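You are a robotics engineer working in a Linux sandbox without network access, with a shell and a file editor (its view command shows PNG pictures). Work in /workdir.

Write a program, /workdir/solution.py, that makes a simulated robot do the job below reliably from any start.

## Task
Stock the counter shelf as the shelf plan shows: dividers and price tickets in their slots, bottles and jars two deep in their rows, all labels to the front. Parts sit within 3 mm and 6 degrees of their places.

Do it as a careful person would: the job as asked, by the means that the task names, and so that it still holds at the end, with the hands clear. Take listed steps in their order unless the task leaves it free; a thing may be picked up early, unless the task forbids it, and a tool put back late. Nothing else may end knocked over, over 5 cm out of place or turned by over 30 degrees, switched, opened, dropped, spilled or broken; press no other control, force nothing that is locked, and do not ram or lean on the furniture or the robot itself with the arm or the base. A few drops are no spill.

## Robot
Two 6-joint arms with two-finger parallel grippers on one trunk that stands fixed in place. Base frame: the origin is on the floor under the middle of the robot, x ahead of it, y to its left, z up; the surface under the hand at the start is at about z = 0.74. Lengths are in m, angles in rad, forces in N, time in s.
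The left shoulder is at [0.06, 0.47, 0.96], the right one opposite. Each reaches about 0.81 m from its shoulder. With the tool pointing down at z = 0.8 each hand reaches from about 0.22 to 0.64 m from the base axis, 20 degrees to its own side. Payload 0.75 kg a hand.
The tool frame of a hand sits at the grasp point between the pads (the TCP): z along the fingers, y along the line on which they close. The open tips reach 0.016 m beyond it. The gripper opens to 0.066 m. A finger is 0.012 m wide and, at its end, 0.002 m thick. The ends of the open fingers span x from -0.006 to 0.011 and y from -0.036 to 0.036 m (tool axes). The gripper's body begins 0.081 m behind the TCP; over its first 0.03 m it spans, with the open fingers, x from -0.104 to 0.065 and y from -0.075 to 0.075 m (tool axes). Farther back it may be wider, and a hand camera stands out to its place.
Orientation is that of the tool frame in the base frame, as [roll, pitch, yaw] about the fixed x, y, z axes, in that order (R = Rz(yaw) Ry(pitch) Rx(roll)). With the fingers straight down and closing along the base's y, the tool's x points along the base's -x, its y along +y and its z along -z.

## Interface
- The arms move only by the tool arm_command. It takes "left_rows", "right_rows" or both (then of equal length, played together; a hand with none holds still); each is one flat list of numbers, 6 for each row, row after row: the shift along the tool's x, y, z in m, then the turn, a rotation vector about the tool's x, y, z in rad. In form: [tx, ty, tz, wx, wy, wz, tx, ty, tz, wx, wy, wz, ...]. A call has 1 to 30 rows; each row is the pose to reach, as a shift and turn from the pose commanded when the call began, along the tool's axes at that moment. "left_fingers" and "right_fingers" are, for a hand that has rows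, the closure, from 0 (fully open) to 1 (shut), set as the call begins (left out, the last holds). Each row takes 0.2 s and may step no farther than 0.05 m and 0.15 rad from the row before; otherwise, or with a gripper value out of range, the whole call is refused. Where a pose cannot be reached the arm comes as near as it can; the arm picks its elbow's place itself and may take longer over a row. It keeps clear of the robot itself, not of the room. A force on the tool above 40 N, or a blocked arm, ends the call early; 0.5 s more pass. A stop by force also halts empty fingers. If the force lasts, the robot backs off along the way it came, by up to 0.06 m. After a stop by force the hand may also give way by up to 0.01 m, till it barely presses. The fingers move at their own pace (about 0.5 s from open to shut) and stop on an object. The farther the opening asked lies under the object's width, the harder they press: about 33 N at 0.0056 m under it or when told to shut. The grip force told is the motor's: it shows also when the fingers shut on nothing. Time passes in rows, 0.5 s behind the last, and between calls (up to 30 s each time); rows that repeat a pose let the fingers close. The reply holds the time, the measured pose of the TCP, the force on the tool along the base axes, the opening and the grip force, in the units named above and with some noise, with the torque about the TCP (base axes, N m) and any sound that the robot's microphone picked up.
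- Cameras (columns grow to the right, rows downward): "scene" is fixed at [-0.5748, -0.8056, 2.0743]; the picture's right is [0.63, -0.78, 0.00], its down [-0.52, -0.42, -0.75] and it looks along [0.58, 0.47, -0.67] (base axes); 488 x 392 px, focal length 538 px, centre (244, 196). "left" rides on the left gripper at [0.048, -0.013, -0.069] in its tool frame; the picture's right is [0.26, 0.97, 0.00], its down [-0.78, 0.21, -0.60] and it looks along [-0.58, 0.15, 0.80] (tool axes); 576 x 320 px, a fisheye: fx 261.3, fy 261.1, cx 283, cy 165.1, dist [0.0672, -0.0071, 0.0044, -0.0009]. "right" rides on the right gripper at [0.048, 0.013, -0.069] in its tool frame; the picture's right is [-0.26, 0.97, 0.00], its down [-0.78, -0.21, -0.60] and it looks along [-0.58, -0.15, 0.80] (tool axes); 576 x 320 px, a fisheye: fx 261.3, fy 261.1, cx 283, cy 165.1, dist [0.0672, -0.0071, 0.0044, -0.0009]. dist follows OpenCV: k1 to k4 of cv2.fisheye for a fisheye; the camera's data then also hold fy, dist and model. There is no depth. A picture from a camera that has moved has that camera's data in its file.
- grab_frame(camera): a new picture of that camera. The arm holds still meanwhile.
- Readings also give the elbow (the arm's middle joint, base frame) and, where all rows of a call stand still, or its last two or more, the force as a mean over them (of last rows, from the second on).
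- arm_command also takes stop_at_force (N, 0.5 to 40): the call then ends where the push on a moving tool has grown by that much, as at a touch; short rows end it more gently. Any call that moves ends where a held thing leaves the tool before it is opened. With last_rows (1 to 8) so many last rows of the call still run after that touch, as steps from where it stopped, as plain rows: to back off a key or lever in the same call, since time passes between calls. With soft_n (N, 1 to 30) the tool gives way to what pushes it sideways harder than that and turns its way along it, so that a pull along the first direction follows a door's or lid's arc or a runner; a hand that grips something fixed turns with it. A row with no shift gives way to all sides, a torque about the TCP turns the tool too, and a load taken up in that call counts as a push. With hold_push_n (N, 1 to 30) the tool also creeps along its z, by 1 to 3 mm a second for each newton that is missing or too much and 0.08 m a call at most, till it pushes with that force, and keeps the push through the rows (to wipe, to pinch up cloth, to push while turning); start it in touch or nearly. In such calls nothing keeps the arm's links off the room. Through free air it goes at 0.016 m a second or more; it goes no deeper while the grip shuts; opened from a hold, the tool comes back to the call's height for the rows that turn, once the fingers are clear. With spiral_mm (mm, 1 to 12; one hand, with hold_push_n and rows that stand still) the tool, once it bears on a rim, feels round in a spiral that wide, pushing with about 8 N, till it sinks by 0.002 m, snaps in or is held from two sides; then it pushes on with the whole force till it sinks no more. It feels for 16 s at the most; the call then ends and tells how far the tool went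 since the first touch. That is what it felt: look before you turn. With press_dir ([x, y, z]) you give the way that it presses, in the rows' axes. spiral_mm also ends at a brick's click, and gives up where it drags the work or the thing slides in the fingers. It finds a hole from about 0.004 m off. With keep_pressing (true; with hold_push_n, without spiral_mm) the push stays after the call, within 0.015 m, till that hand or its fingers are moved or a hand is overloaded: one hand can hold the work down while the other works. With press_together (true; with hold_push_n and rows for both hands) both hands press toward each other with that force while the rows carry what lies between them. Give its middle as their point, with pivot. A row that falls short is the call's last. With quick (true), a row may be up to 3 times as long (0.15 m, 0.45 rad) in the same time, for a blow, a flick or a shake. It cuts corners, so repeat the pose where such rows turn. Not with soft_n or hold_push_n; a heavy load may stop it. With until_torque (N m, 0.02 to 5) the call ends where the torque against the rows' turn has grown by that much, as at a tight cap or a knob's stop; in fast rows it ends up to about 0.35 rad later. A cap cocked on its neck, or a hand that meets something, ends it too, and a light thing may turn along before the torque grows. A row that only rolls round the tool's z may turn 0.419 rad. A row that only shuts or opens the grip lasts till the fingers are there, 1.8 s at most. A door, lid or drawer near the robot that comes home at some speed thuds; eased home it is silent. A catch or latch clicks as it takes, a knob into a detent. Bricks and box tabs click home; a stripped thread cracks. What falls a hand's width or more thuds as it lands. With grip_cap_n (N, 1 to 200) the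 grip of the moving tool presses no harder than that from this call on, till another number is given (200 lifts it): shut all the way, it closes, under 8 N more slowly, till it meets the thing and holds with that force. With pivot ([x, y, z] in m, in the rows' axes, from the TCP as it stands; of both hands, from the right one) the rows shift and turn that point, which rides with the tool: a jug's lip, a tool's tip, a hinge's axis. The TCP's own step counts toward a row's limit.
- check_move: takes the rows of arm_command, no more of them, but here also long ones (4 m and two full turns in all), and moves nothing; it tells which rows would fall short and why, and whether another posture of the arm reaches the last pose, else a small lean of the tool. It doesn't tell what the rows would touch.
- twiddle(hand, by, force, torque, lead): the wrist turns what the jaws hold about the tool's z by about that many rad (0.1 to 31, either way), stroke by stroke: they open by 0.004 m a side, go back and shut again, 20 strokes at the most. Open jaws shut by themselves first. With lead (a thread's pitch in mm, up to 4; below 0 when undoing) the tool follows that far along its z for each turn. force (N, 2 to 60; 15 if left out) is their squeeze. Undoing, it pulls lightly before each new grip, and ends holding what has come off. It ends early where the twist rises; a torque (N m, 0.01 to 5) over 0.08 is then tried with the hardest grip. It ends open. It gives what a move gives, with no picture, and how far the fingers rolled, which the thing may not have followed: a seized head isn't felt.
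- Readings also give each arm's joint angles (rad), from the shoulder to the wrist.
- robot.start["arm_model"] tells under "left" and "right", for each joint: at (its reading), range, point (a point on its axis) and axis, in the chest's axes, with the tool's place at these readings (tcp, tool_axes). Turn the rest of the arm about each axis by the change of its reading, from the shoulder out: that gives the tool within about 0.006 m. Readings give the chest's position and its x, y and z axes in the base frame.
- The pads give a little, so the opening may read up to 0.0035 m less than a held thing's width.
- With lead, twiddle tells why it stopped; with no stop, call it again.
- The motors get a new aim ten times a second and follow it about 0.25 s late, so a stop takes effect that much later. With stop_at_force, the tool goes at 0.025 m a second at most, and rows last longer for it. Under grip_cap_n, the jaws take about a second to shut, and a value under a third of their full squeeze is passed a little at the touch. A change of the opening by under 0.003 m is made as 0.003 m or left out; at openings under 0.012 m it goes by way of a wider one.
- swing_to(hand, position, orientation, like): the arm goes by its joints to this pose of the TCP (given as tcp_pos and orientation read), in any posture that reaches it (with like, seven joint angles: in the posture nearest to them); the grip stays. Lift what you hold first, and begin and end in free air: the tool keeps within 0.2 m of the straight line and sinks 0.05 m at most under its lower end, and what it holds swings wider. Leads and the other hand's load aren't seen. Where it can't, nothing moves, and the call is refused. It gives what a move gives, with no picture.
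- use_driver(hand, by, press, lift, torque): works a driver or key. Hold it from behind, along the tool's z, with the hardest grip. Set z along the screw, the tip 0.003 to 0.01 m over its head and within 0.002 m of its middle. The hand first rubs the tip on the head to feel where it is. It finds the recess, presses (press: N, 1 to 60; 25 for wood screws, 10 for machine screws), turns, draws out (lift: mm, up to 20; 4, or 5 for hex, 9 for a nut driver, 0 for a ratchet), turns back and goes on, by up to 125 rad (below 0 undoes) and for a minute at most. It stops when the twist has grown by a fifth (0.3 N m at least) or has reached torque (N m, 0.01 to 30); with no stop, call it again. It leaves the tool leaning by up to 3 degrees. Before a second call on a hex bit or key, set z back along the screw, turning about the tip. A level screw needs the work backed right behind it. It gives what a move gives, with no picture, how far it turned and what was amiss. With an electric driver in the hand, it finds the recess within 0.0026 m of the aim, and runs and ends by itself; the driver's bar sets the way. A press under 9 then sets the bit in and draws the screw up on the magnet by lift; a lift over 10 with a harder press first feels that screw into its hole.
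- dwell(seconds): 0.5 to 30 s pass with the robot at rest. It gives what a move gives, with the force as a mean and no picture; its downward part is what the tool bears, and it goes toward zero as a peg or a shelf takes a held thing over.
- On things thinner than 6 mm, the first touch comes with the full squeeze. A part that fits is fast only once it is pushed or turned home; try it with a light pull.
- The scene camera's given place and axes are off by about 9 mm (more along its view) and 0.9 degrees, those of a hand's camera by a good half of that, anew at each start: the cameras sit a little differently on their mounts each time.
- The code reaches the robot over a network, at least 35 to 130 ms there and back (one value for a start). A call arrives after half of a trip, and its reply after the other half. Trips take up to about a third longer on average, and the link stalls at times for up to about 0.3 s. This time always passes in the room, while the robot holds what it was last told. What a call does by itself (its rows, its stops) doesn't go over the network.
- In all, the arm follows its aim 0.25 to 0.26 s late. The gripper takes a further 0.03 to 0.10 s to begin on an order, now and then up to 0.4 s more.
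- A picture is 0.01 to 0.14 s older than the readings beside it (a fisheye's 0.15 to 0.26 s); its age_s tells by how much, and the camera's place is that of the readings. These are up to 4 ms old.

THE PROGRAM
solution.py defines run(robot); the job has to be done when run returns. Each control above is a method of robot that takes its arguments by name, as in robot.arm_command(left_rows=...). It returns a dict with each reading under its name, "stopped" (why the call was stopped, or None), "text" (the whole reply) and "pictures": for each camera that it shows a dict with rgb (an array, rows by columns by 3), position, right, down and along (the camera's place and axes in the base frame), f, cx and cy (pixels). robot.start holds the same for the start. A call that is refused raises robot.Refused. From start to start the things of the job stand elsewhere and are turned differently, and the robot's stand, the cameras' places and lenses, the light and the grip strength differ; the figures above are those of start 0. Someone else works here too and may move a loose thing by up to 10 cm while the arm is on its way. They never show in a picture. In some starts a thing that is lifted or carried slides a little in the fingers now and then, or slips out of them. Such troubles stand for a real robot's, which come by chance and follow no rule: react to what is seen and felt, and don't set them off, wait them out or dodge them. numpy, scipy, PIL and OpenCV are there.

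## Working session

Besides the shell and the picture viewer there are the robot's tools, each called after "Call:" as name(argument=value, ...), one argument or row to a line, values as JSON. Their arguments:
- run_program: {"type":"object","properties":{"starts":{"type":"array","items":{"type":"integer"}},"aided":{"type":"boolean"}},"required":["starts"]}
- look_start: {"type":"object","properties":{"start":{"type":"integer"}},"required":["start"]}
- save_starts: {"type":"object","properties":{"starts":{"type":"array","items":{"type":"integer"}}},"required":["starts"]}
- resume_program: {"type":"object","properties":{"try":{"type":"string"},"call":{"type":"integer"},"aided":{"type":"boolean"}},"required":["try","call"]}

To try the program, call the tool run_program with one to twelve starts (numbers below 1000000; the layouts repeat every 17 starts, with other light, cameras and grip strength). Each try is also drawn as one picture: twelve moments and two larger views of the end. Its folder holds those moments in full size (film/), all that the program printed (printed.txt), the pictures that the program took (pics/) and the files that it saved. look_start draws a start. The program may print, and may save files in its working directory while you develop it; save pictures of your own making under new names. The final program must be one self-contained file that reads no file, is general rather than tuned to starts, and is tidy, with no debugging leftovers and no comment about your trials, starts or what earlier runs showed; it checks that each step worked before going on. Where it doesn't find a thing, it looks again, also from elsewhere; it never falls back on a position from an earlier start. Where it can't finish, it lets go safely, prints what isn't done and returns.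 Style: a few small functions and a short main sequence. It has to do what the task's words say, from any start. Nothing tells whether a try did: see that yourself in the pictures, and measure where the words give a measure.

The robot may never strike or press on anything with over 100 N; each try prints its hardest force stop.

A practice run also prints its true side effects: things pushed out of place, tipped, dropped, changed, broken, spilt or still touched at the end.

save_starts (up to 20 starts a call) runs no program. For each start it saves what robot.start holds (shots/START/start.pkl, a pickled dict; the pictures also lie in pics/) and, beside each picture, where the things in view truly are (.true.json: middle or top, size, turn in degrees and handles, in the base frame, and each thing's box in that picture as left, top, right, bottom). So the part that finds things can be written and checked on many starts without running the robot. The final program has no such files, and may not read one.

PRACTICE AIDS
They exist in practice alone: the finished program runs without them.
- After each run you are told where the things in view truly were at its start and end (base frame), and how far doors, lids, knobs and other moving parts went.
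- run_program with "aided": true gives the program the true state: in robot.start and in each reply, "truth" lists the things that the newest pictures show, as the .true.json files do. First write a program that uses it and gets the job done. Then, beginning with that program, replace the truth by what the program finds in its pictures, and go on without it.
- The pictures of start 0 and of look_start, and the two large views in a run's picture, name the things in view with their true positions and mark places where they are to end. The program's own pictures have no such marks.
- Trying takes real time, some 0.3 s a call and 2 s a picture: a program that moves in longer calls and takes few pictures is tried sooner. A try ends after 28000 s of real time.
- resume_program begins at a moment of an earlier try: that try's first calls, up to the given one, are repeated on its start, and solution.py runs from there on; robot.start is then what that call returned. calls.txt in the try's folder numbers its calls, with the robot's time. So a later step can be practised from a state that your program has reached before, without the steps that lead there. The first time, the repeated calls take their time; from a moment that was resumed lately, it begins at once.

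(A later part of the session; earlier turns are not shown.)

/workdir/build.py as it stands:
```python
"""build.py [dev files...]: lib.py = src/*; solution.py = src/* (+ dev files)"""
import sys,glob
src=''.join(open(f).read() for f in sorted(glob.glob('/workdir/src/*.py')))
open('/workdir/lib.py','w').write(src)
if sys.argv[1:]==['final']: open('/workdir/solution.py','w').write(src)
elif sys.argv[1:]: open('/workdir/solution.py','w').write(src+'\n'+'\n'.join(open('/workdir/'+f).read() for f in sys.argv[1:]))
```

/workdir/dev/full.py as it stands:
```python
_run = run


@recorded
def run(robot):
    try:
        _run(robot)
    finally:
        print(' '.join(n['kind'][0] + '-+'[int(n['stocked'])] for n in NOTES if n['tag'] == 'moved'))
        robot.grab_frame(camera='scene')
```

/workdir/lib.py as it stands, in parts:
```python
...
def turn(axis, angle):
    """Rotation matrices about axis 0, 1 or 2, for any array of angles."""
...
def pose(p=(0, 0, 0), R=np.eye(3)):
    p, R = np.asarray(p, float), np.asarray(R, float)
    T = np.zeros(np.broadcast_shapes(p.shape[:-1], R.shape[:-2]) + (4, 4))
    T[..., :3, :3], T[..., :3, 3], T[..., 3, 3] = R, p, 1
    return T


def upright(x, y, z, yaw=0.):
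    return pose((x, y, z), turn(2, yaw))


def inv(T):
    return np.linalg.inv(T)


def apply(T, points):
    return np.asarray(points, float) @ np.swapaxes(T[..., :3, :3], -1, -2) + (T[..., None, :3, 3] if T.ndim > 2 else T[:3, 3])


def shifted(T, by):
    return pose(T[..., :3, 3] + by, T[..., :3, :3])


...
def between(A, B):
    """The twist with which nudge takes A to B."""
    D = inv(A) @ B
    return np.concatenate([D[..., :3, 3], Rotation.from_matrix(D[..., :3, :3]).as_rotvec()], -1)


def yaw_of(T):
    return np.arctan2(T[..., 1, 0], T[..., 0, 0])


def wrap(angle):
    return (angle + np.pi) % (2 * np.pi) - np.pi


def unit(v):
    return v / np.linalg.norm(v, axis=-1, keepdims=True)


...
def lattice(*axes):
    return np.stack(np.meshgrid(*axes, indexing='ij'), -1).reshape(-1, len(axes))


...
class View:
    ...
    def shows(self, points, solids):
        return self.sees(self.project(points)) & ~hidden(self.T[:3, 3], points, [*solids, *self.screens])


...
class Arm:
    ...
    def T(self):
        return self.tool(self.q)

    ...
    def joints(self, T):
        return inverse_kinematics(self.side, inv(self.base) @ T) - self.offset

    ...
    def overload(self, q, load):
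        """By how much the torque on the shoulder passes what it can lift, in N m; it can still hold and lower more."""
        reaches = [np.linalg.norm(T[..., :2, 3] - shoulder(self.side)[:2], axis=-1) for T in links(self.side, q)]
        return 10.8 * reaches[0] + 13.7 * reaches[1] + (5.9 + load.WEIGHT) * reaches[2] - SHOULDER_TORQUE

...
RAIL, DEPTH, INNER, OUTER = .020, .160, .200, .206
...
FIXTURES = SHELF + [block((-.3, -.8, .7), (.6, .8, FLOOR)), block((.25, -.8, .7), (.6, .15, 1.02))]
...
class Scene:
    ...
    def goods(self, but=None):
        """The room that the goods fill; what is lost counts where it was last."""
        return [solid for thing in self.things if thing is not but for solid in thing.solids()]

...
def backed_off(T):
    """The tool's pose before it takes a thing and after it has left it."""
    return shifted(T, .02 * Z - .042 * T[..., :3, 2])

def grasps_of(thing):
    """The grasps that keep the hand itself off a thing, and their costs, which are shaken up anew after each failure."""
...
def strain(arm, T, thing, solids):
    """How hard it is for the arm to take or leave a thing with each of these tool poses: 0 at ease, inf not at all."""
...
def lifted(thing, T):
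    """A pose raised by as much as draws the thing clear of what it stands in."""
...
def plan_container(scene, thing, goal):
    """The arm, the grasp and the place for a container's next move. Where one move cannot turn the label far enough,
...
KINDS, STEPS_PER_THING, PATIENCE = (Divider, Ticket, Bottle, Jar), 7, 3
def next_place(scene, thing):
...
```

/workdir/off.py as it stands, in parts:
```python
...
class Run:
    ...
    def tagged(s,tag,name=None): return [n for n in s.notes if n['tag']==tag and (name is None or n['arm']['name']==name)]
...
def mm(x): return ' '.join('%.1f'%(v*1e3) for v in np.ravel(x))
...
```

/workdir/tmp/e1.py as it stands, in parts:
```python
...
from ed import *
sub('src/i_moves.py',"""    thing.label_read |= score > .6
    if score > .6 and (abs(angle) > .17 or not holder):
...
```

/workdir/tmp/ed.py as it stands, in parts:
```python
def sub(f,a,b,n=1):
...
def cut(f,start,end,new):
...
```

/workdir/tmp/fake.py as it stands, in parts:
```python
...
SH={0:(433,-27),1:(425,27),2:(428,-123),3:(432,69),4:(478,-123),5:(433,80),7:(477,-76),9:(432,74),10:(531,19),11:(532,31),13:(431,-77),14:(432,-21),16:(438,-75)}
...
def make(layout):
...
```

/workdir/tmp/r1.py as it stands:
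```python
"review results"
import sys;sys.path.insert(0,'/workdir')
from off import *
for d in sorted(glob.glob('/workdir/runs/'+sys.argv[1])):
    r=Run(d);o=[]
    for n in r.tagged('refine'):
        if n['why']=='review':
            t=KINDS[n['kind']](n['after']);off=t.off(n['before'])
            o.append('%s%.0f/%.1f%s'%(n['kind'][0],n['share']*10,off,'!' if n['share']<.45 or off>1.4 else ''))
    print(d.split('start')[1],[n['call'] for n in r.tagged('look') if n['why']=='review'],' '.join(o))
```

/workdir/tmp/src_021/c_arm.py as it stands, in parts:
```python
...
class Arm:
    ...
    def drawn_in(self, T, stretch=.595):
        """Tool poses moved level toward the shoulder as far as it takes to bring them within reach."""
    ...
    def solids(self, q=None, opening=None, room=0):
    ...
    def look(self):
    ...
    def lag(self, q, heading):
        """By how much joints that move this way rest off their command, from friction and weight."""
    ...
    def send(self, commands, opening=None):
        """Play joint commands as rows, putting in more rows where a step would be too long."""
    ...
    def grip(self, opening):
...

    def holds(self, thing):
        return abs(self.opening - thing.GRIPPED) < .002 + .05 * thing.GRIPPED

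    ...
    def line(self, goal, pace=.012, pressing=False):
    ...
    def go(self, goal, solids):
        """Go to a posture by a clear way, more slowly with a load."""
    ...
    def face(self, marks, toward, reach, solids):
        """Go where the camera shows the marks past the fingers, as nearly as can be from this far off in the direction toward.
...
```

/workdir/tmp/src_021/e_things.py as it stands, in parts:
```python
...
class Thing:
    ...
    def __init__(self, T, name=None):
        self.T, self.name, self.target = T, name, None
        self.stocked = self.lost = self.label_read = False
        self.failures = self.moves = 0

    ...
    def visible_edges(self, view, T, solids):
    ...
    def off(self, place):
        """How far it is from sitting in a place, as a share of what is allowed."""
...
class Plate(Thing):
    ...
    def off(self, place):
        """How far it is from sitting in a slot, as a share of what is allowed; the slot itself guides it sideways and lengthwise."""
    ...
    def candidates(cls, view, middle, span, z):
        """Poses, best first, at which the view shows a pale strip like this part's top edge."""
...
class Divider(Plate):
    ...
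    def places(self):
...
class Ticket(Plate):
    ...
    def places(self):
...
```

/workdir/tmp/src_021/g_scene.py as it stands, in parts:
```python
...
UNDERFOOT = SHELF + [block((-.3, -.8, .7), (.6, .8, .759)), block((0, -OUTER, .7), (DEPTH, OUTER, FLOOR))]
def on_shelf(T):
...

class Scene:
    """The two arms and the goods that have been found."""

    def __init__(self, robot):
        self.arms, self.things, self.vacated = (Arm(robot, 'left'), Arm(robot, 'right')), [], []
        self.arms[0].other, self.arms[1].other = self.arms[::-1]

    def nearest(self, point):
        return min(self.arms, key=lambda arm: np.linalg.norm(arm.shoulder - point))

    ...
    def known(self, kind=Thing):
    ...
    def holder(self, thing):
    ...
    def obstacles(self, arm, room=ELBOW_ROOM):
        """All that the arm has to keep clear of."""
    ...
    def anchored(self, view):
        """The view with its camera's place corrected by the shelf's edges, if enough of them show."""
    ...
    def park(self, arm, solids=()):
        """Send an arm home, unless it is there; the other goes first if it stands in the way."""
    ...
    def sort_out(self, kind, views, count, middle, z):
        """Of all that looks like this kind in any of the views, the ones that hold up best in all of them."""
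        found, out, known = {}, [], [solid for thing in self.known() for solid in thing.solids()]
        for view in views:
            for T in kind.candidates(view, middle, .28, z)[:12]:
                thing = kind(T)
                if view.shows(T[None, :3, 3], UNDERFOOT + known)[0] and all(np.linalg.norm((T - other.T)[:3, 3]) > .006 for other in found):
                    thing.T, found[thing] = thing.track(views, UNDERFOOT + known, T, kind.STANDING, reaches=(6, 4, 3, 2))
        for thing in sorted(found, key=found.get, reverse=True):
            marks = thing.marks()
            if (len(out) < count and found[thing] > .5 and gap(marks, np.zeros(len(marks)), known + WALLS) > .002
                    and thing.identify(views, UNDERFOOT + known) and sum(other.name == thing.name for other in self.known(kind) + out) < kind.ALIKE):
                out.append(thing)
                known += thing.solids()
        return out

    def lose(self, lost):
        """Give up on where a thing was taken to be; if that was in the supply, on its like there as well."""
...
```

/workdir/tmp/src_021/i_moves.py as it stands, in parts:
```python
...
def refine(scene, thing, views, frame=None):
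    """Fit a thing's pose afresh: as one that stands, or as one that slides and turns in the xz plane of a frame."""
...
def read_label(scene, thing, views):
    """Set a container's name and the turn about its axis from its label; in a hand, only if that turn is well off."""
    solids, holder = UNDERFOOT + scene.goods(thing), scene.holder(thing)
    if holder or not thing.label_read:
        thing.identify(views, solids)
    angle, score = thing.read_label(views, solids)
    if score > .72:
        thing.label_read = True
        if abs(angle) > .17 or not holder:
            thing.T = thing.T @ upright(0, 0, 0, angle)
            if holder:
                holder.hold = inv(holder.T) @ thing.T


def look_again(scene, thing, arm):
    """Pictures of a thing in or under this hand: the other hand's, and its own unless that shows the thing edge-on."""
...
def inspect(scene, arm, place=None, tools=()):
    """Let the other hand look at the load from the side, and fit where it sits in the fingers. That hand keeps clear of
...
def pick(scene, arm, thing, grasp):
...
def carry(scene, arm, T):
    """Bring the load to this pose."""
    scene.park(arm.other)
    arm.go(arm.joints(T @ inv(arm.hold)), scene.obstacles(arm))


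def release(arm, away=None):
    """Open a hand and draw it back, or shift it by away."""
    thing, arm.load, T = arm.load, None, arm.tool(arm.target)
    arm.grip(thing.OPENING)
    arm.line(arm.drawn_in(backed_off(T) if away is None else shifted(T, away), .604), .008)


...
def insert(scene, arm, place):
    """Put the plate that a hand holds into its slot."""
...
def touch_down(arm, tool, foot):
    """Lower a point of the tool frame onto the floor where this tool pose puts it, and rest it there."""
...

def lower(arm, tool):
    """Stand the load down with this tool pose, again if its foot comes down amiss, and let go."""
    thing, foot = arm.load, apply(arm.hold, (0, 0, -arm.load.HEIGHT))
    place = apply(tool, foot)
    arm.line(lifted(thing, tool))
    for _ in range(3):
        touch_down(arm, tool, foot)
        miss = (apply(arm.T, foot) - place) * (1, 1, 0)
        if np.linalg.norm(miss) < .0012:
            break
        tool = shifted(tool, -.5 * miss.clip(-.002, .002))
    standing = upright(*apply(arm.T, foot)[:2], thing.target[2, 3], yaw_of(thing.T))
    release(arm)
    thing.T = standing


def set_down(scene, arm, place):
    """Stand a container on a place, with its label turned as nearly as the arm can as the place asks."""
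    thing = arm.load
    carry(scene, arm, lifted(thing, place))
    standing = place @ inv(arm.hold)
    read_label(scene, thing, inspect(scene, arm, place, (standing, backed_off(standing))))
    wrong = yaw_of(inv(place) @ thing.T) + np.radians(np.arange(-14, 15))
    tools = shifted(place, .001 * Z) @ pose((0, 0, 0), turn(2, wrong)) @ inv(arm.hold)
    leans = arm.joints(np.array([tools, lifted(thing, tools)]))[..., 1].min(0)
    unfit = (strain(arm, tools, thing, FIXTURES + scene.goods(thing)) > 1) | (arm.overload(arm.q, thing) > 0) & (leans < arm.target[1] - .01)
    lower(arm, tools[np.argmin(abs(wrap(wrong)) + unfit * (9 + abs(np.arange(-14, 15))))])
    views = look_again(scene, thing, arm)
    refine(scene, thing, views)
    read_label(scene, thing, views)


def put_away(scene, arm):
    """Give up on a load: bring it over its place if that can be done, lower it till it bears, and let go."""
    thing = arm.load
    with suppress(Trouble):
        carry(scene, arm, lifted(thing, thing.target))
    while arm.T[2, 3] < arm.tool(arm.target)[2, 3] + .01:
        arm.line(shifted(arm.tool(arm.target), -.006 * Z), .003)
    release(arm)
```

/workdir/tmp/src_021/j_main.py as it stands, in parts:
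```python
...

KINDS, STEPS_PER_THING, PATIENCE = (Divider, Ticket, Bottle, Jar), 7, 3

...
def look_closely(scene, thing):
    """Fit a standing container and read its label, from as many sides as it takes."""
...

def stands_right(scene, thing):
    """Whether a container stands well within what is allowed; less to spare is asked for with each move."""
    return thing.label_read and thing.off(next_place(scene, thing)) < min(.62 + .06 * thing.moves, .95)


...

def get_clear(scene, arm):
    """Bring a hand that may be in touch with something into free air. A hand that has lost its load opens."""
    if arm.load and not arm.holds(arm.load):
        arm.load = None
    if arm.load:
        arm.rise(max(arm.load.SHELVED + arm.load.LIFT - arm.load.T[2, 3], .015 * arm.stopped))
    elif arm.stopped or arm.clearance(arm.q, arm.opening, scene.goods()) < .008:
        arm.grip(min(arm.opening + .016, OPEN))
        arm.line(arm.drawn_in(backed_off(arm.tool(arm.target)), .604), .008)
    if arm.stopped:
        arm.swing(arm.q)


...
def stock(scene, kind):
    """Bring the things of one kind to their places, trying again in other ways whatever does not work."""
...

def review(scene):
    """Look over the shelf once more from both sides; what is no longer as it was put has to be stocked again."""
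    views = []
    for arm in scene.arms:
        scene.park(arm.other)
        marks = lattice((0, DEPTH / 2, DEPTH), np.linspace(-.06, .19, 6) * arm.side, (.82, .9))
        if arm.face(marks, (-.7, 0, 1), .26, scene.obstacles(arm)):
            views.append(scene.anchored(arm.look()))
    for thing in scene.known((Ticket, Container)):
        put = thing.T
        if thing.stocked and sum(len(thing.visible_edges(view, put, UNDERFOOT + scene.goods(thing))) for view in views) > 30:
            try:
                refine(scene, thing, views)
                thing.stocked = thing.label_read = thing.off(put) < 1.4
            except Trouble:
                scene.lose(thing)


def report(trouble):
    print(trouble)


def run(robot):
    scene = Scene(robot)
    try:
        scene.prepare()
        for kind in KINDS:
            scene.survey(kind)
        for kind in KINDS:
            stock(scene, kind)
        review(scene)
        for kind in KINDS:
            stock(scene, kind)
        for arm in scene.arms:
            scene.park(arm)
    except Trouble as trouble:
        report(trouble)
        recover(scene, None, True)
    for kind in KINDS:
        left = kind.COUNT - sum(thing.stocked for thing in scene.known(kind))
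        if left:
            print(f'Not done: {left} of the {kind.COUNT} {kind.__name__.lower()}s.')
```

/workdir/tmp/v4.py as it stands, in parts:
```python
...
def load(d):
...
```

```bash
cd /workdir/tmp && export OMP_NUM_THREADS=1 OPENBLAS_NUM_THREADS=1 && cat > b1.py <<'E'
from fake import *
R={}
for L in SH:
    sc,th=make(L)
    for t in th: R.setdefault(type(t),[]).append(t.T[:2,3]-t.SOUGHT_AT[:2])
for k,v in R.items(): v=np.array(v);print(k.__name__,mm(v.min(0)),'|',mm(v.max(0)),k.SPREAD, k.SOUGHT_AT)
E
python3 b1.py; cd ..; python3 - <<'E'
from off import *
r=Run('021_start68')
for n in r.tagged('sort'):
    if n['kind']=='Ticket': print(n['call'],[(a,mm(T[:3,3])) for a,T in n['found']])
E
python3 tmp/a1.py '021_*'
```

```text
Divider -47.0 -87.0 | 58.0 91.0 (0.08, 0.08, 0) (-0.05, 0.32, 0.8)
Ticket -44.0 -177.0 | 46.0 165.0 (0.04, 0.18, 0) (-0.09, 0, 0.79)
Bottle -138.0 -119.0 | 93.0 77.0 (0.09, 0.08, 0) (0.2, 0.31, 0.92)
Jar -144.0 -99.0 | 165.0 99.0 (0.12, 0.08, 0) (0.03, -0.36, 0.82)
55 [('cheese', '116.5 -249.5 795.9'), ('coriander', '-74.3 -60.0 795.7'), ('tandoori', '-86.2 -142.4 795.7')]
57 [('coriander', '-74.1 -59.7 795.4'), ('tandoori', '-85.9 -142.7 795.3')]
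59 [('coriander', '-75.0 -60.1 796.0'), ('herb', '-50.9 105.9 795.9'), ('tandoori', '-86.8 -142.7 796.0'), ('cheese', '117.8 -249.6 795.9')]
307 [('cheese', '117.3 -249.5 796.0')]
309 []
311 [('cheese', '178.1 -238.6 796.3')]
314 [('cheese', '117.1 -249.4 796.0')]
316 []
318 [('cheese', '178.1 -238.6 796.1')]
321 [('cheese', '116.3 -248.9 795.9')]
323 [('cheese', '-61.0 23.0 796.2')]
325 [('cheese', '-64.3 21.3 796.9')]
start68
    B(np.int64(0), np.int64(2))@534 true -3.0 -1.0 est -1.3 -1.2 dead -0.8 -1.7 rev -2.9 -1.1
    J(np.int64(1), np.int64(-2))@681 true 1.0 2.0 est 0.7 0.4 dead -0.7 0.1 rev 1.7 0.6
    B(np.int64(1), np.int64(2))@441 true -0.9 -2.0 est -1.1 -1.2 dead -1.0 -1.0 rev -0.6 -1.9
start70
start72
start73
    J(np.int64(1), np.int64(-1))@516 true -2.0 -3.0 est 0.9 -0.7 dead 0.2 0.1 rev -1.3 -3.6
start75
    B(np.int64(0), np.int64(2))@629 true -2.0 1.0 est -1.8 1.6 dead 0.2 0.1 rev -2.3 2.1
start78
    B(np.int64(1), np.int64(2))@473 true 1.0 -2.0 est 0.1 -1.3 dead 0.3 0.7 rev -0.6 -3.5
start79
    J(np.int64(1), np.int64(0))@614 true 2.0 1.0 est 1.6 0.8 dead 0.2 -0.1 rev nan nan
start80
    B(np.int64(1), np.int64(1))@361 true 1.0 -2.0 est 0.8 -1.1 dead 0.7 0.5 rev 2.2 -2.4
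start81
start84
    B(np.int64(1), np.int64(1))@345 true 2.0 1.1 est 1.5 0.4 dead 0.7 -0.4 rev nan nan
B 40 true, est err, dead err, review err, later shift
 mean [ 0.26 -0.19 -0.14  0.26 -0.05  0.32  0.08 -0.18 -0.03  0.  ] 
 sd   [1.11 1.01 0.56 0.53 0.96 1.   1.02 0.73 0.16 0.  ]
J 41 true, est err, dead err, review err, later shift
 mean [ 0.28  0.23 -0.1  -0.28 -0.18 -0.29 -0.16 -0.24 -0.07 -0.07] 
 sd   [0.73 0.95 0.43 0.56 0.66 0.71 0.71 0.59 0.46 0.46]
```

```bash
cd /workdir && export OMP_NUM_THREADS=1 OPENBLAS_NUM_THREADS=1 && python3 tl.py 021_start79 575 660 | cut -c1-150; cd tmp; cat > b2.py <<'E'
from fake import *
for L in 10,11,4,7,8,12:
    sc,th=make(L);sc.things=th;print('L',L,end=' ')
    for x in th:
        x.T=next_place(sc,x)
    for x in th:
        if isinstance(x,Container):
            grasps,costs=grasps_of(x);o=[]
            for arm in sc.arms:
                T=x.T@grasps;q=arm.joints(np.array([T,lifted(x,T)]));ov=arm.overload(q,x).max(0);s=strain(arm,T,x,FIXTURES+sc.goods(x))
                o.append(ov[s<np.inf].min() if (s<np.inf).any() else 9)
            print('%s%.0f,%.0f:%.1f'%(x.name[0],x.T[0,3]*100,x.T[1,3]*100,min(o)),end=' ')
    print()
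E
python3 b2.py
```

```text
   579 settle l True 4 -0.4 -0.1 2.3
   584 set_down 0.84 d -1.2 -0.3 -0.4/-0.0 -0.0 -0.0 | err -0.5 0.4 -0.4 -1.7
   584 label coriander 0 0.83
 => 584 True -1.4 -1.4 -0.4/-0.0 -0.0 -0.7
== 584 Jar tandoori -56.1 -378.3 833.2
   587 look_clo 0.77 d 0.6 -1.1 -0.4/-0.0 0.0 -0.0 | err 0.5 -1.4 0.8 91.0
   587 label tandoori -91 0.91
   587 * pick r tilt 70 heading 49 cam under
   590 take 0.66 d -3.0 2.4 0.5/-0.0 0.0 -0.0 | err 2.9 1.5 1.3 -0.0
   592 settle r True 1 0.9 0.6 1.6
   601 inspect 0.75 d 1.9 -1.6 -0.0/-1.1 -1.3 0.0 | err -0.6 0.4 0.8 1.0
   601 label tandoori 0 0.67
   606 settle r True 3 0.1 0.6 0.6
   609 settle r True 1 0.1 0.2 0.2
   614 set_down 0.84 d -0.9 1.3 1.4/-0.0 -0.0 -0.0 | err -0.5 -0.2 1.4 1.1
   614 label tandoori 0 0.81
 => 614 False -0.8 1.6 1.4/-0.0 -0.0 -2.9
== 614 Jar tandoori 126.6 0.8 859.4
 => 614 False -0.8 1.6 1.4/-0.0 -0.0 -2.9
   614 * TROUBLE no hand can bring the tandoori jar to its place @move_container>plan_container
   619 sort Jar 1 ['tan']
   622 sort Jar 2 ['tan']
   625 sort Jar 3 ['tan']
== 625 Jar tandoori 126.6 2.0 859.4
   627 look_clo 0.90 d 0.9 -1.2 -1.0/-0.0 0.0 -0.0 | err 0.5 -0.2 0.4 94.0
   627 label tandoori -94 0.88
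 => 627 False -0.8 2.5 0.4/0.0 -0.0 -4.0
   627 * TROUBLE no hand can bring the tandoori jar to its place @move_container>plan_container
   630 sort Jar 1 ['tan']
   633 sort Jar 2 ['tan']
   636 sort Jar 3 ['tan']
== 636 Jar herb -33.0 -297.6 833.2
   639 look_clo 0.92 d 0.4 -1.0 -0.1/0.0 0.0 -0.0 | err 0.5 -1.6 1.1 136.0
   639 label herb -136 0.95
   639 * pick r tilt 50 heading -21 cam over
   643 take 0.94 d 0.1 -0.4 -0.0/0.0 0.0 -0.0 | err 0.1 -1.3 1.0 0.0
   645 settle r True 1 0.1 -0.1 1.0
   651 inspect 0.85 d 0.0 0.0 0.0/-0.0 -0.0 -0.0 | err 0.0 -0.0 0.7 0.1
   651 label herb 1 0.91
   658 settle r True 5 0.4 -0.3 1.1
L 10 c12,8:1.3 c12,16:-0.1 c6,8:-1.0 c6,16:-2.3 h12,-8:1.9 t12,0:9.0 c12,-16:0.5 h6,-8:0.1 t6,0:0.7 c6,-16:-1.6 
L 11 c12,8:1.1 c12,16:-0.2 c6,8:-1.2 c6,16:-2.4 h12,-8:2.1 t12,0:9.0 c12,-16:0.7 h6,-8:0.4 t6,0:0.5 c6,-16:-1.4 
L 4 c12,8:0.9 c12,16:1.0 c6,8:-1.2 c6,16:-1.1 h12,-8:-1.6 t12,0:-0.1 c12,-16:-2.6 h6,-8:-3.4 t6,0:-2.0 c6,-16:-4.6 
L 7 c12,8:1.7 c12,16:0.3 c6,8:-0.3 c6,16:-2.0 h12,-8:-0.9 t12,0:0.6 c12,-16:-2.1 h6,-8:-2.6 t6,0:-1.2 c6,-16:-4.1 
L 8 c12,8:0.8 c12,16:-0.7 c6,8:-1.4 c6,16:-3.0 h12,-8:-0.2 t12,0:1.4 c12,-16:-1.6 h6,-8:-1.8 t6,0:-0.5 c6,-16:-3.6 
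L 12 c12,8:1.0 c12,16:-0.5 c6,8:-1.3 c6,16:-2.8 h12,-8:0.2 t12,0:1.8 c12,-16:-1.2 h6,-8:-1.5 t6,0:-0.1 c6,-16:-3.2 
```

```bash
cd /workdir && export OMP_NUM_THREADS=1 OPENBLAS_NUM_THREADS=1 && cd tmp; cat > b3.py <<'E'
"can each container be re-picked just after it was placed / at the end?"
from fake import *
for L in [int(a) for a in sys.argv[1:]]:
    sc,th=make(L);sc.things=th;print('L',L,end=' ')
    def test(x):
        P=x.T;x.T=shifted(P,(.002,.001,0))
        try:
            a,g,t=plan_container(sc,x,P);o='%s%s'%(a.name[0],'' if np.linalg.norm(between(t,P))<.01 else '*')
        except Trouble: o='NO'
        x.T=P;return o
    res={}
    for x in sorted(th,key=lambda x:(lib.KINDS.index(type(x)),x.T[0,3])):
        x.T=next_place(sc,x)
        if isinstance(x,Container): res[x]=test(x)
    for x in res: print('%s%.0f,%.0f:%s/%s'%(x.name[0],x.T[0,3]*100,x.T[1,3]*100,res[x],test(x)),end=' ',flush=True)
    print()
E
(timeout 550 python3 b3.py 10 7 0 > b3a.txt 2>&1 &) ; timeout 550 python3 b3.py 12 8 2 > b3b.txt 2>&1; sleep 5; cat b3a.txt b3b.txt
```

```text
L 10 c12,8:l*/NO c12,16:l/l c6,8:l/l c6,16:l/l t12,0:NO/NO h12,-8:r*/NO h6,-8:r/r* c12,-16:r/r* c6,-16:r/r t6,0:r*/r* 
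L 7 c12,8:l*/r* c12,16:l/l* c6,8:l/r c6,16:l/l t12,0:r/NO h12,-8:r/r h6,-8:r/r c12,-16:r/r c6,-16:r/r t6,0:r/r 
L 0 c12,8:l/l c12,16:l/l c6,8:l/l c6,16:l/l t12,0:r/NO h12,-8:r/r h6,-8:r/r c12,-16:r/r c6,-16:r/r t6,0:r/r 
L 12 c12,8:l*/l* c12,16:l/l c6,8:l/l c6,16:l/l t12,0:r*/NO h12,-8:r/NO h6,-8:r/r c12,-16:r/r c6,-16:r/r t6,0:r/r 
L 8 c12,8:l*/l* c12,16:l/l c6,8:l/l c6,16:l/l t12,0:r*/NO h12,-8:r/r h6,-8:r/r c12,-16:r/r c6,-16:r/r t6,0:r/r 
L 2 c12,8:r/r c12,16:l/l c6,8:r/r c6,16:l/l h12,-8:r/r t12,0:r/r c12,-16:r/r h6,-8:r/r t6,0:r/r c6,-16:r/r 
```

```bash
cd /workdir && export OMP_NUM_THREADS=1 OPENBLAS_NUM_THREADS=1 && python3 tmp/h3.py '021_*'; python3 tmp/r1.py '021_*'; cat tmp/y1.py | head -30; python3 tmp/y1.py '021_*' 1 | tail -14
```

```text
Counter({('J', 1): 55, ('B', 1): 30, ('B', 2): 19, ('B', 3): 19, ('J', 2): 8, ('J', 3): 6})
B easy 38 presses,height | air miss | end-air | true-air | true-end | touches
   [ 1.    6.58 -0.09 -0.06  0.77  0.37  0.34  0.94 -0.02  0.17 -0.4   1.87] 
   [0.   0.84 0.48 0.84 0.75 1.14 0.56 1.33 1.41 1.13 1.03 0.89]
B over 24 presses,height | air miss | end-air | true-air | true-end | touches
   [ 1.04  6.15  0.08  0.14  0.65 -0.04  0.77  1.24  0.2   0.6   0.24  1.79] 
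   [0.2  1.26 0.51 0.74 0.93 1.11 0.67 1.2  1.45 0.85 1.04 0.71]
J easy 32 presses,height | air miss | end-air | true-air | true-end | touches
   [ 1.    6.73 -0.01 -0.15  0.26  0.04  0.58  0.63  0.26  0.37  0.21  1.22] 
   [0.   0.88 0.47 0.51 0.61 0.65 0.53 1.16 0.83 1.   0.52 0.6 ]
J over 13 presses,height | air miss | end-air | true-air | true-end | touches
   [ 1.31  6.27  0.2  -0.15  0.7   0.03  1.78  0.94 -0.03  0.24 -0.06  1.54] 
   [0.72 1.15 0.37 0.48 0.99 0.52 2.11 0.91 0.66 0.92 0.52 0.75]
68 [783, 786] T9/0.1 T9/0.1 T8/0.1 B8/0.8 B9/0.3 B8/0.1 B8/0.5 J8/0.5 J9/0.4 J8/0.2 J7/0.3 J8/0.3 J8/0.1 T8/0.1
70 [887, 890] T10/0.3 T9/0.2 T8/0.3 T8/0.2 B9/0.1 B8/0.9 B9/0.2 J9/0.0 J9/0.5 J8/0.1 J8/0.4 J9/0.5 J6/0.2
72 [749, 752] T9/0.4 T8/0.3 T8/0.1 T9/0.5 B7/0.6 B8/0.4 B9/0.6 B9/0.5 J8/0.6 J8/0.5 J8/0.6 J8/0.5 J8/0.9 J6/0.8
73 [672, 675] T7/0.0 T8/0.1 T8/0.1 T8/0.6 B8/0.3 B8/0.4 B8/0.2 J7/1.2 J9/0.1 J7/0.3 J6/0.7 J8/0.2 J8/0.2
75 [814, 817] T8/0.1 T8/0.1 T9/0.1 T8/0.2 B8/0.4 B8/1.2 B9/0.4 B9/0.3 J8/0.6 J8/0.4 J6/0.3 J8/0.8 J8/0.4 J7/0.3
78 [867, 870] T8/0.2 T10/0.2 T8/0.0 T9/0.3 B8/0.6 B8/0.8 B8/0.6 J6/0.2 J8/0.4 J8/0.3 J8/0.2 J7/0.7 J9/0.2 B8/0.4
79 [957, 960] T8/0.1 T10/0.2 T9/0.9 B9/0.3 B9/0.5 B8/0.4 B9/0.3 J9/0.4 J8/0.5 J8/0.3 J9/0.3
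80 [677, 680] T9/0.4 T9/0.4 T8/0.3 T9/0.1 B9/0.7 B8/0.6 B9/0.9 B8/0.7 J8/0.5 J9/0.5 J8/0.4 J8/0.4 J9/0.4
81 [701, 704] T8/0.1 T9/0.2 T8/0.2 T8/0.1 B8/0.1 B9/0.5 B10/0.4 B8/0.3 J8/0.1 J8/0.3 J8/0.2 J8/0.3 J7/0.1 J7/0.5
84 [626, 629] T9/0.2 T8/0.1 T8/0.2 T9/0.1 B8/0.2 B8/0.4 J8/0.5 J8/0.1 J7/0.3 J7/0.2 J7/0.4 J7/0.4
"yaw estimate errors along container moves"
import sys;sys.path.insert(0,'/workdir')
from off import *
R=[]
for d in sorted(glob.glob('/workdir/runs/'+sys.argv[1])):
    r=Run(d)
    for n in r.notes:
        if n['tag']=='move': row={};ns=0;slid_=0
        if n['tag']=='settle' and n['load']: ns+=1
        if n['tag']=='refine' and n['kind'] in('Jar','Bottle'):
            tr=truth_at(r,n['call'],n['kind'],n['after']);why=n['why']
            if tr and np.linalg.norm(tr[0])<.012: row[why]=tr[1]
            if why=='inspect': slid_=(n['after']-n['before'])[2,3]
        if n['tag']=='label' and why in row: row[why+'L']=(row[why]+np.degrees(n['angle']),n['score'])
        if n['tag']=='moved' and all(k in row for k in('take','inspect','set_down')):
            R.append((n['kind']=='Jar',row['take'],row['inspect']-row['take'],row['set_down']-row['inspect'],*row['inspectL'],*row['set_downL']))
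            if abs(row['set_down'])>2.5 and len(sys.argv)>2: print(d[-2:],n['call'],n['kind'][0],'take %.0f insp %.0f down %.0f'%(row['take'],row['inspect'],row['set_down']),'| labels %.0f %.2f, %.0f %.2f'%(*row['inspectL'],*row['set_downL']),'touches',ns,'slid %.0f'%(slid_*1e3),n['stocked'],'%.0f'%np.degrees(n['off'][5]))
R=np.array(R)
for k in 0,1:
    x=R[R[:,0]==k,1:];print('BJ'[k],len(x),'take, lift, down',x[:,:3].mean(0).round(1),x[:,:3].std(0).round(1))
    for c in 3,5:
        for lo,hi in(.5,.65),(.65,.75),(.75,.85),(.85,1):
            e=x[(x[:,c+1]>lo)&(x[:,c+1]<=hi)&(abs(x[:,c])<15),c];print('   %d %.2f: n%d %.1f+-%.1f'%(c,lo,len(e),e.mean(),e.std()) if len(e) else '',end='')
        print()
73 353 B take -1 insp -2 down -3 | labels 2 0.91, -2 0.82 touches 3 slid 0 True 1
73 378 B take -1 insp -4 down -3 | labels -5 0.85, -1 0.80 touches 1 slid 0 False 2
73 561 J take -0 insp 3 down 3 | labels -1 0.89, -0 0.81 touches 3 slid -7 True -2
75 544 B take -2 insp -2 down -3 | labels 1 0.87, -2 0.84 touches 3 slid 0 True 1
78 633 B take -2 insp -2 down -3 | labels -0 0.90, -1 0.89 touches 3 slid 0 False 2
78 727 J take 0 insp -0 down -4 | labels 4 0.73, -0 0.77 touches 3 slid 0 True 4
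81 357 B take -2 insp -6 down -6 | labels -0 0.90, -2 0.82 touches 1 slid -4 False 4
81 421 B take -1 insp -4 down -4 | labels 0 0.87, 0 0.87 touches 3 slid 0 False 4
B 68 take, lift, down [-0.7 -0.2  0.1] [1.  1.2 0.5]
   3 0.50: n1 -5.0+-0.0   3 0.65: n3 -3.6+-2.4   3 0.75: n13 -2.9+-1.9   3 0.85: n51 -0.2+-2.1
   5 0.50: n1 -2.0+-0.0   5 0.65: n6 -2.6+-3.5   5 0.75: n28 -1.2+-0.9   5 0.85: n32 -0.6+-0.9
J 44 take, lift, down [ 0.1  0.1 -0.1] [0.9 1.2 0.7]
   3 0.50: n1 -5.8+-0.0   3 0.65: n5 2.1+-1.2   3 0.75: n16 -0.2+-1.7   3 0.85: n22 -0.2+-1.4
   5 0.50: n11 -0.2+-1.2   5 0.65: n12 0.2+-0.7   5 0.75: n8 0.2+-0.9   5 0.85: n3 -0.4+-0.9
```

```bash
cd /workdir && python3 - <<'E'
import sys;sys.path.insert(0,'tmp')
from ed import *
# 1 bounded search
sub('src/g_scene.py','''        found, out, known = {}, [], [solid for thing in self.known() for solid in thing.solids()]
        for view in views:
            for T in kind.candidates(view, middle, .28, z)[:12]:
                thing = kind(T)
                if view.shows(T[None, :3, 3], UNDERFOOT + known)[0] and all(np.linalg.norm((T - other.T)[:3, 3]) > .006 for other in found):
''','''        found, out, known = {}, [], [solid for thing in self.known() for solid in thing.solids()]
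        for view in views:
            for T in [T for T in kind.candidates(view, middle, .28, z) if may_stand(kind, T)][:12]:
                thing = kind(T)
                if view.shows(T[None, :3, 3], UNDERFOOT + known)[0] and all(np.linalg.norm((T - other.T)[:3, 3]) > .006 for other in found):
''')
sub('src/g_scene.py','''class Scene:
''','''def may_stand(kind, T):
    """Whether a thing at this height can be there: raised on the shelf, or else not far from its supply."""
    if T[2, 3] > kind.STORED + .005:
        return on_shelf(T)
    return not on_shelf(T) and (abs(T[:3, 3] - kind.SOUGHT_AT) < np.array(kind.SPREAD) + .15).all()


class Scene:
''')
# 2 relax
sub('src/c_arm.py','''    def holds(self, thing):
''','''    def relax(self):
        """Take any push off, by commands that keep the joints just where they rest."""
        self.target = self.q
        self.send([self.q - self.lag(self.q, np.outer((1, -1), np.ones(6))).mean(0)] * 2)

    def holds(self, thing):
''')
sub('src/i_moves.py','''    thing, arm.load, T = arm.load, None, arm.tool(arm.target)
    arm.grip(thing.OPENING)
''','''    thing, arm.load, T = arm.load, None, arm.T
    arm.relax()
    arm.grip(thing.OPENING)
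''')
# 7 reach
sub('src/i_moves.py','''    arm.go(arm.joints(T @ inv(arm.hold)), scene.obstacles(arm))
''','''    arm.go(arm.joints(arm.drawn_in(T @ inv(arm.hold), .604)), scene.obstacles(arm))
''')
cut('src/i_moves.py','def lower(arm, tool):','def put_away','''def lower(arm, tool):
    """Stand the load down with this tool pose, again if its foot comes down amiss, and let go. The joints give outward as
    the load lands, so the aim is a little short."""
    thing, foot = arm.load, apply(arm.hold, (0, 0, -arm.load.HEIGHT))
    place = apply(tool, foot)
    tool = shifted(tool, .0006 * unit((arm.shoulder - place) * (1, 1, 0)))
    arm.line(arm.drawn_in(lifted(thing, tool), .604))
    for _ in range(3):
        touch_down(arm, tool, foot)
        miss = (apply(arm.T, foot) - place) * (1, 1, 0)
        if np.linalg.norm(miss) < .0013 or arm.overload(arm.q, thing) > 1:
            break
        tool = shifted(tool, -.5 * miss.clip(-.002, .002))
    standing = upright(*apply(arm.T, foot)[:2], thing.target[2, 3], yaw_of(thing.T))
    release(arm)
    thing.T = standing


def standing_pose(scene, arm, place):
    """The tool's pose that stands the load on a place: upright and with its label as the place asks, as nearly as the arm can."""
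    thing = arm.load
    swing, as_it_hangs = lattice(np.radians(np.arange(-14, 15)), (0, 1)).T
    R = turn(2, swing) @ np.where(as_it_hangs[:, None, None], thing.T[:3, :3], turn(2, yaw_of(thing.T)))
    tools = pose(place[:3, 3] + .001 * Z + (R[:, :, 2] - Z) * thing.HEIGHT, R) @ inv(arm.hold)
    leans = arm.joints(np.array([tools, lifted(thing, tools)]))[..., 1].min(0)
    unfit = (strain(arm, tools, thing, FIXTURES + scene.goods(thing)) > 1) | (arm.overload(arm.q, thing) > 0) & (leans < arm.target[1] - .01)
    wrong = abs(wrap(yaw_of(inv(place) @ thing.T) + swing))
    return tools[np.argmin(np.where(unfit, 9 + abs(swing) - as_it_hangs, wrong + .04 * as_it_hangs))]


def set_down(scene, arm, place):
    """Stand a container on a place, and see how it stands."""
    thing = arm.load
    carry(scene, arm, lifted(thing, place))
    standing = place @ inv(arm.hold)
    read_label(scene, thing, inspect(scene, arm, place, (standing, backed_off(standing))))
    lower(arm, standing_pose(scene, arm, place))
    views = look_again(scene, thing, arm)
    refine(scene, thing, views)
    read_label(scene, thing, views)


''')
# 5 labels
sub('src/i_moves.py','''    if score > .72:
''','''    if score > (.55 if thing.label_read and not holder and abs(angle) < .2 else .72):
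''')
# 4, 6 acceptance
cut('src/j_main.py','def stands_right','def get_clear','''def stands_right(scene, thing, spare=.5):
    """Whether a container stands within what is allowed with this share to spare; less is asked for with each try at its place."""
    return thing.label_read and thing.off(next_place(scene, thing)) < 1 - max(spare - .07 * thing.tries, min(spare, .1))


def move_container(scene, thing):
    """Take a bottle or a jar one move toward its place. Tells whether it stands there."""
    if not scene.holder(thing):
        if not thing.label_read:
            look_closely(scene, thing)
        if stands_right(scene, thing):
            return True
        try:
            arm, grasp, thing.target = plan_container(scene, thing, next_place(scene, thing))
        except Trouble:
            if stands_right(scene, thing, 0):
                return True
            raise
        if not on_shelf(thing.T) and all(np.linalg.norm(p - thing.T[:3, 3]) > .02 for p in scene.vacated):
            scene.vacated.append(thing.T[:3, 3])
        pick(scene, arm, thing, grasp)
    set_down(scene, scene.holder(thing), thing.target)
    thing.tries += thing.off(next_place(scene, thing)) < 2
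    return stands_right(scene, thing)


''')
sub('src/e_things.py','self.failures = self.moves = 0','self.failures = self.tries = 0')
cut('src/j_main.py','def review(scene):','def report','''def review(scene):
    """Look over the shelf from several sides; what is not well in its place has to be stocked again. Tells whether all is well."""
    views = []
    for arm in scene.arms:
        scene.park(arm.other)
        marks = lattice((0, DEPTH / 2, DEPTH), np.linspace(-.06, .19, 6) * arm.side, (.82, .9))
        for toward in (-.7, 0, 1), (0, 0, 1), (-.3, .8 * arm.side, 1), (-1, -.5 * arm.side, .8):
            if arm.face(marks, toward, .24, scene.obstacles(arm)):
                views.append(scene.anchored(arm.look()))
    stocked = [thing for thing in scene.known((Ticket, Container)) if thing.stocked]
    for thing in stocked:
        put = thing.T
        if sum(len(thing.visible_edges(view, put, UNDERFOOT + scene.goods(thing))) for view in views) > 30:
            try:
                refine(scene, thing, views)
                thing.label_read = thing.off(put) < 1.4
                thing.stocked = min(map(thing.off, thing.places())) < .8
            except Trouble:
                scene.lose(thing)
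    return all(thing.stocked for thing in stocked)


''')
sub('src/j_main.py','''        for kind in KINDS:
            stock(scene, kind)
        review(scene)
        for kind in KINDS:
            stock(scene, kind)
        for arm in scene.arms:
''','''        for rounds_left in reversed(range(ROUNDS)):
            for kind in KINDS:
                stock(scene, kind)
            if rounds_left:
                review(scene)
            if not any(shortfall(scene, kind) for kind in KINDS):
                break
        for arm in scene.arms:
''')
sub('src/j_main.py','''    for kind in KINDS:
        left = kind.COUNT - sum(thing.stocked for thing in scene.known(kind))
        if left:
            print(f'Not done: {left} of the {kind.COUNT} {kind.__name__.lower()}s.')
''','''    for kind in KINDS:
        if shortfall(scene, kind):
            print(f'Not done: {shortfall(scene, kind)} of the {kind.COUNT} {kind.__name__.lower()}s.')
''')
sub('src/j_main.py','''def report(trouble):''','''def shortfall(scene, kind):
    return kind.COUNT - sum(thing.stocked for thing in scene.known(kind))


def report(trouble):''')
sub('src/j_main.py','KINDS, STEPS_PER_THING, PATIENCE = (Divider, Ticket, Bottle, Jar), 7, 3','KINDS, ROUNDS, STEPS_PER_THING, PATIENCE = (Divider, Ticket, Bottle, Jar), 3, 7, 3')
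sub('src/j_main.py',''' Tells whether all is well."""''','"""')
sub('src/j_main.py','''    stocked = [thing for thing in scene.known((Ticket, Container)) if thing.stocked]
    for thing in stocked:
        put = thing.T
        if sum(''','''    for thing in scene.known((Ticket, Container)):
        put = thing.T
        if thing.stocked and sum(''')
sub('src/j_main.py','''    return all(thing.stocked for thing in stocked)
''','')
E
python3 build.py
cd tmp && export OMP_NUM_THREADS=1 OPENBLAS_NUM_THREADS=1 && (timeout 560 python3 fake2.py 0 2 7 11 > f2a.txt 2>&1 &) ; timeout 560 python3 fake2.py 10 12 3 4 > f2b.txt 2>&1; sleep 20; cat f2a.txt f2b.txt
```

```text
L 0: lllrlr rlrr l5u<0.1>l4ul8ol8ol3u r4u<0.5>r4ur4ur3ur4ur4u 18 18 rows 4123 40s tilt 1
L 2: llrlrlr rrrr l6u<1.9>l7o(1.8)<1.2>l8ol8o(0.9)<1.6>l7o(2.7)<2.1>l7o r4ur3ur3ur4or4ur4u 18 18 rows 4671 41s tilt 1
L 7: llrlrlr rrlr l6u<1.5>l8ol8o(1.2)<1.0>l8ol8u(2.3)<1.5>l4u r5o<0.3>r4ur4ur3ur4ur3o 18 18 rows 4308 40s tilt 1
L 11: lllrlr llrlr l6u<1.4>l8ol8u(1.6)<0.9>l5ul7o(2.0)<1.7>l5u r7u<2.6>r5o<1.8>r7ur5o<0.6>r4ur5u<2.0> 18 18 rows 4419 37s tilt 0
L 10: llrllrlr lrlrll l8o(1.3)<1.8>l7o(1.1)<0.8>l8ol7o(3.2)<2.6>l8o(1.1)<1.3>l8o(2.9)<1.6>l4ul5u r7u<2.4>r5o<1.5>r7ur5u<0.6>r4ur5u<1.8> 18 18 rows 5414 46s tilt 0
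L 12: lllrlr rlrr l6u<0.9>l6ol8ol8ol4u r5u<1.3>r6ur4ur4ur4ur4u<0.4> 18 18 rows 3993 38s tilt 1
L 3: llllr lrll l4ul4ul4ul4u r5u<1.9>r6u<0.2>r4or4ur4ur5u<0.8> 18 18 rows 3645 36s tilt 1
L 4: llrlrlr rrrr l4ul9o<2.0>l8o<0.6>l8o<0.8>l5ol5o r4ur4ur4ur4ur4ur4u 18 18 rows 4197 40s tilt 1
```

```bash
cd /workdir && python3 build.py dev/rec.py dev/common.py dev/full.py && rm -rf tmp/src_022 && cp -r src tmp/src_022 && python3 -c "import solution"
```

```text
(no output)
```

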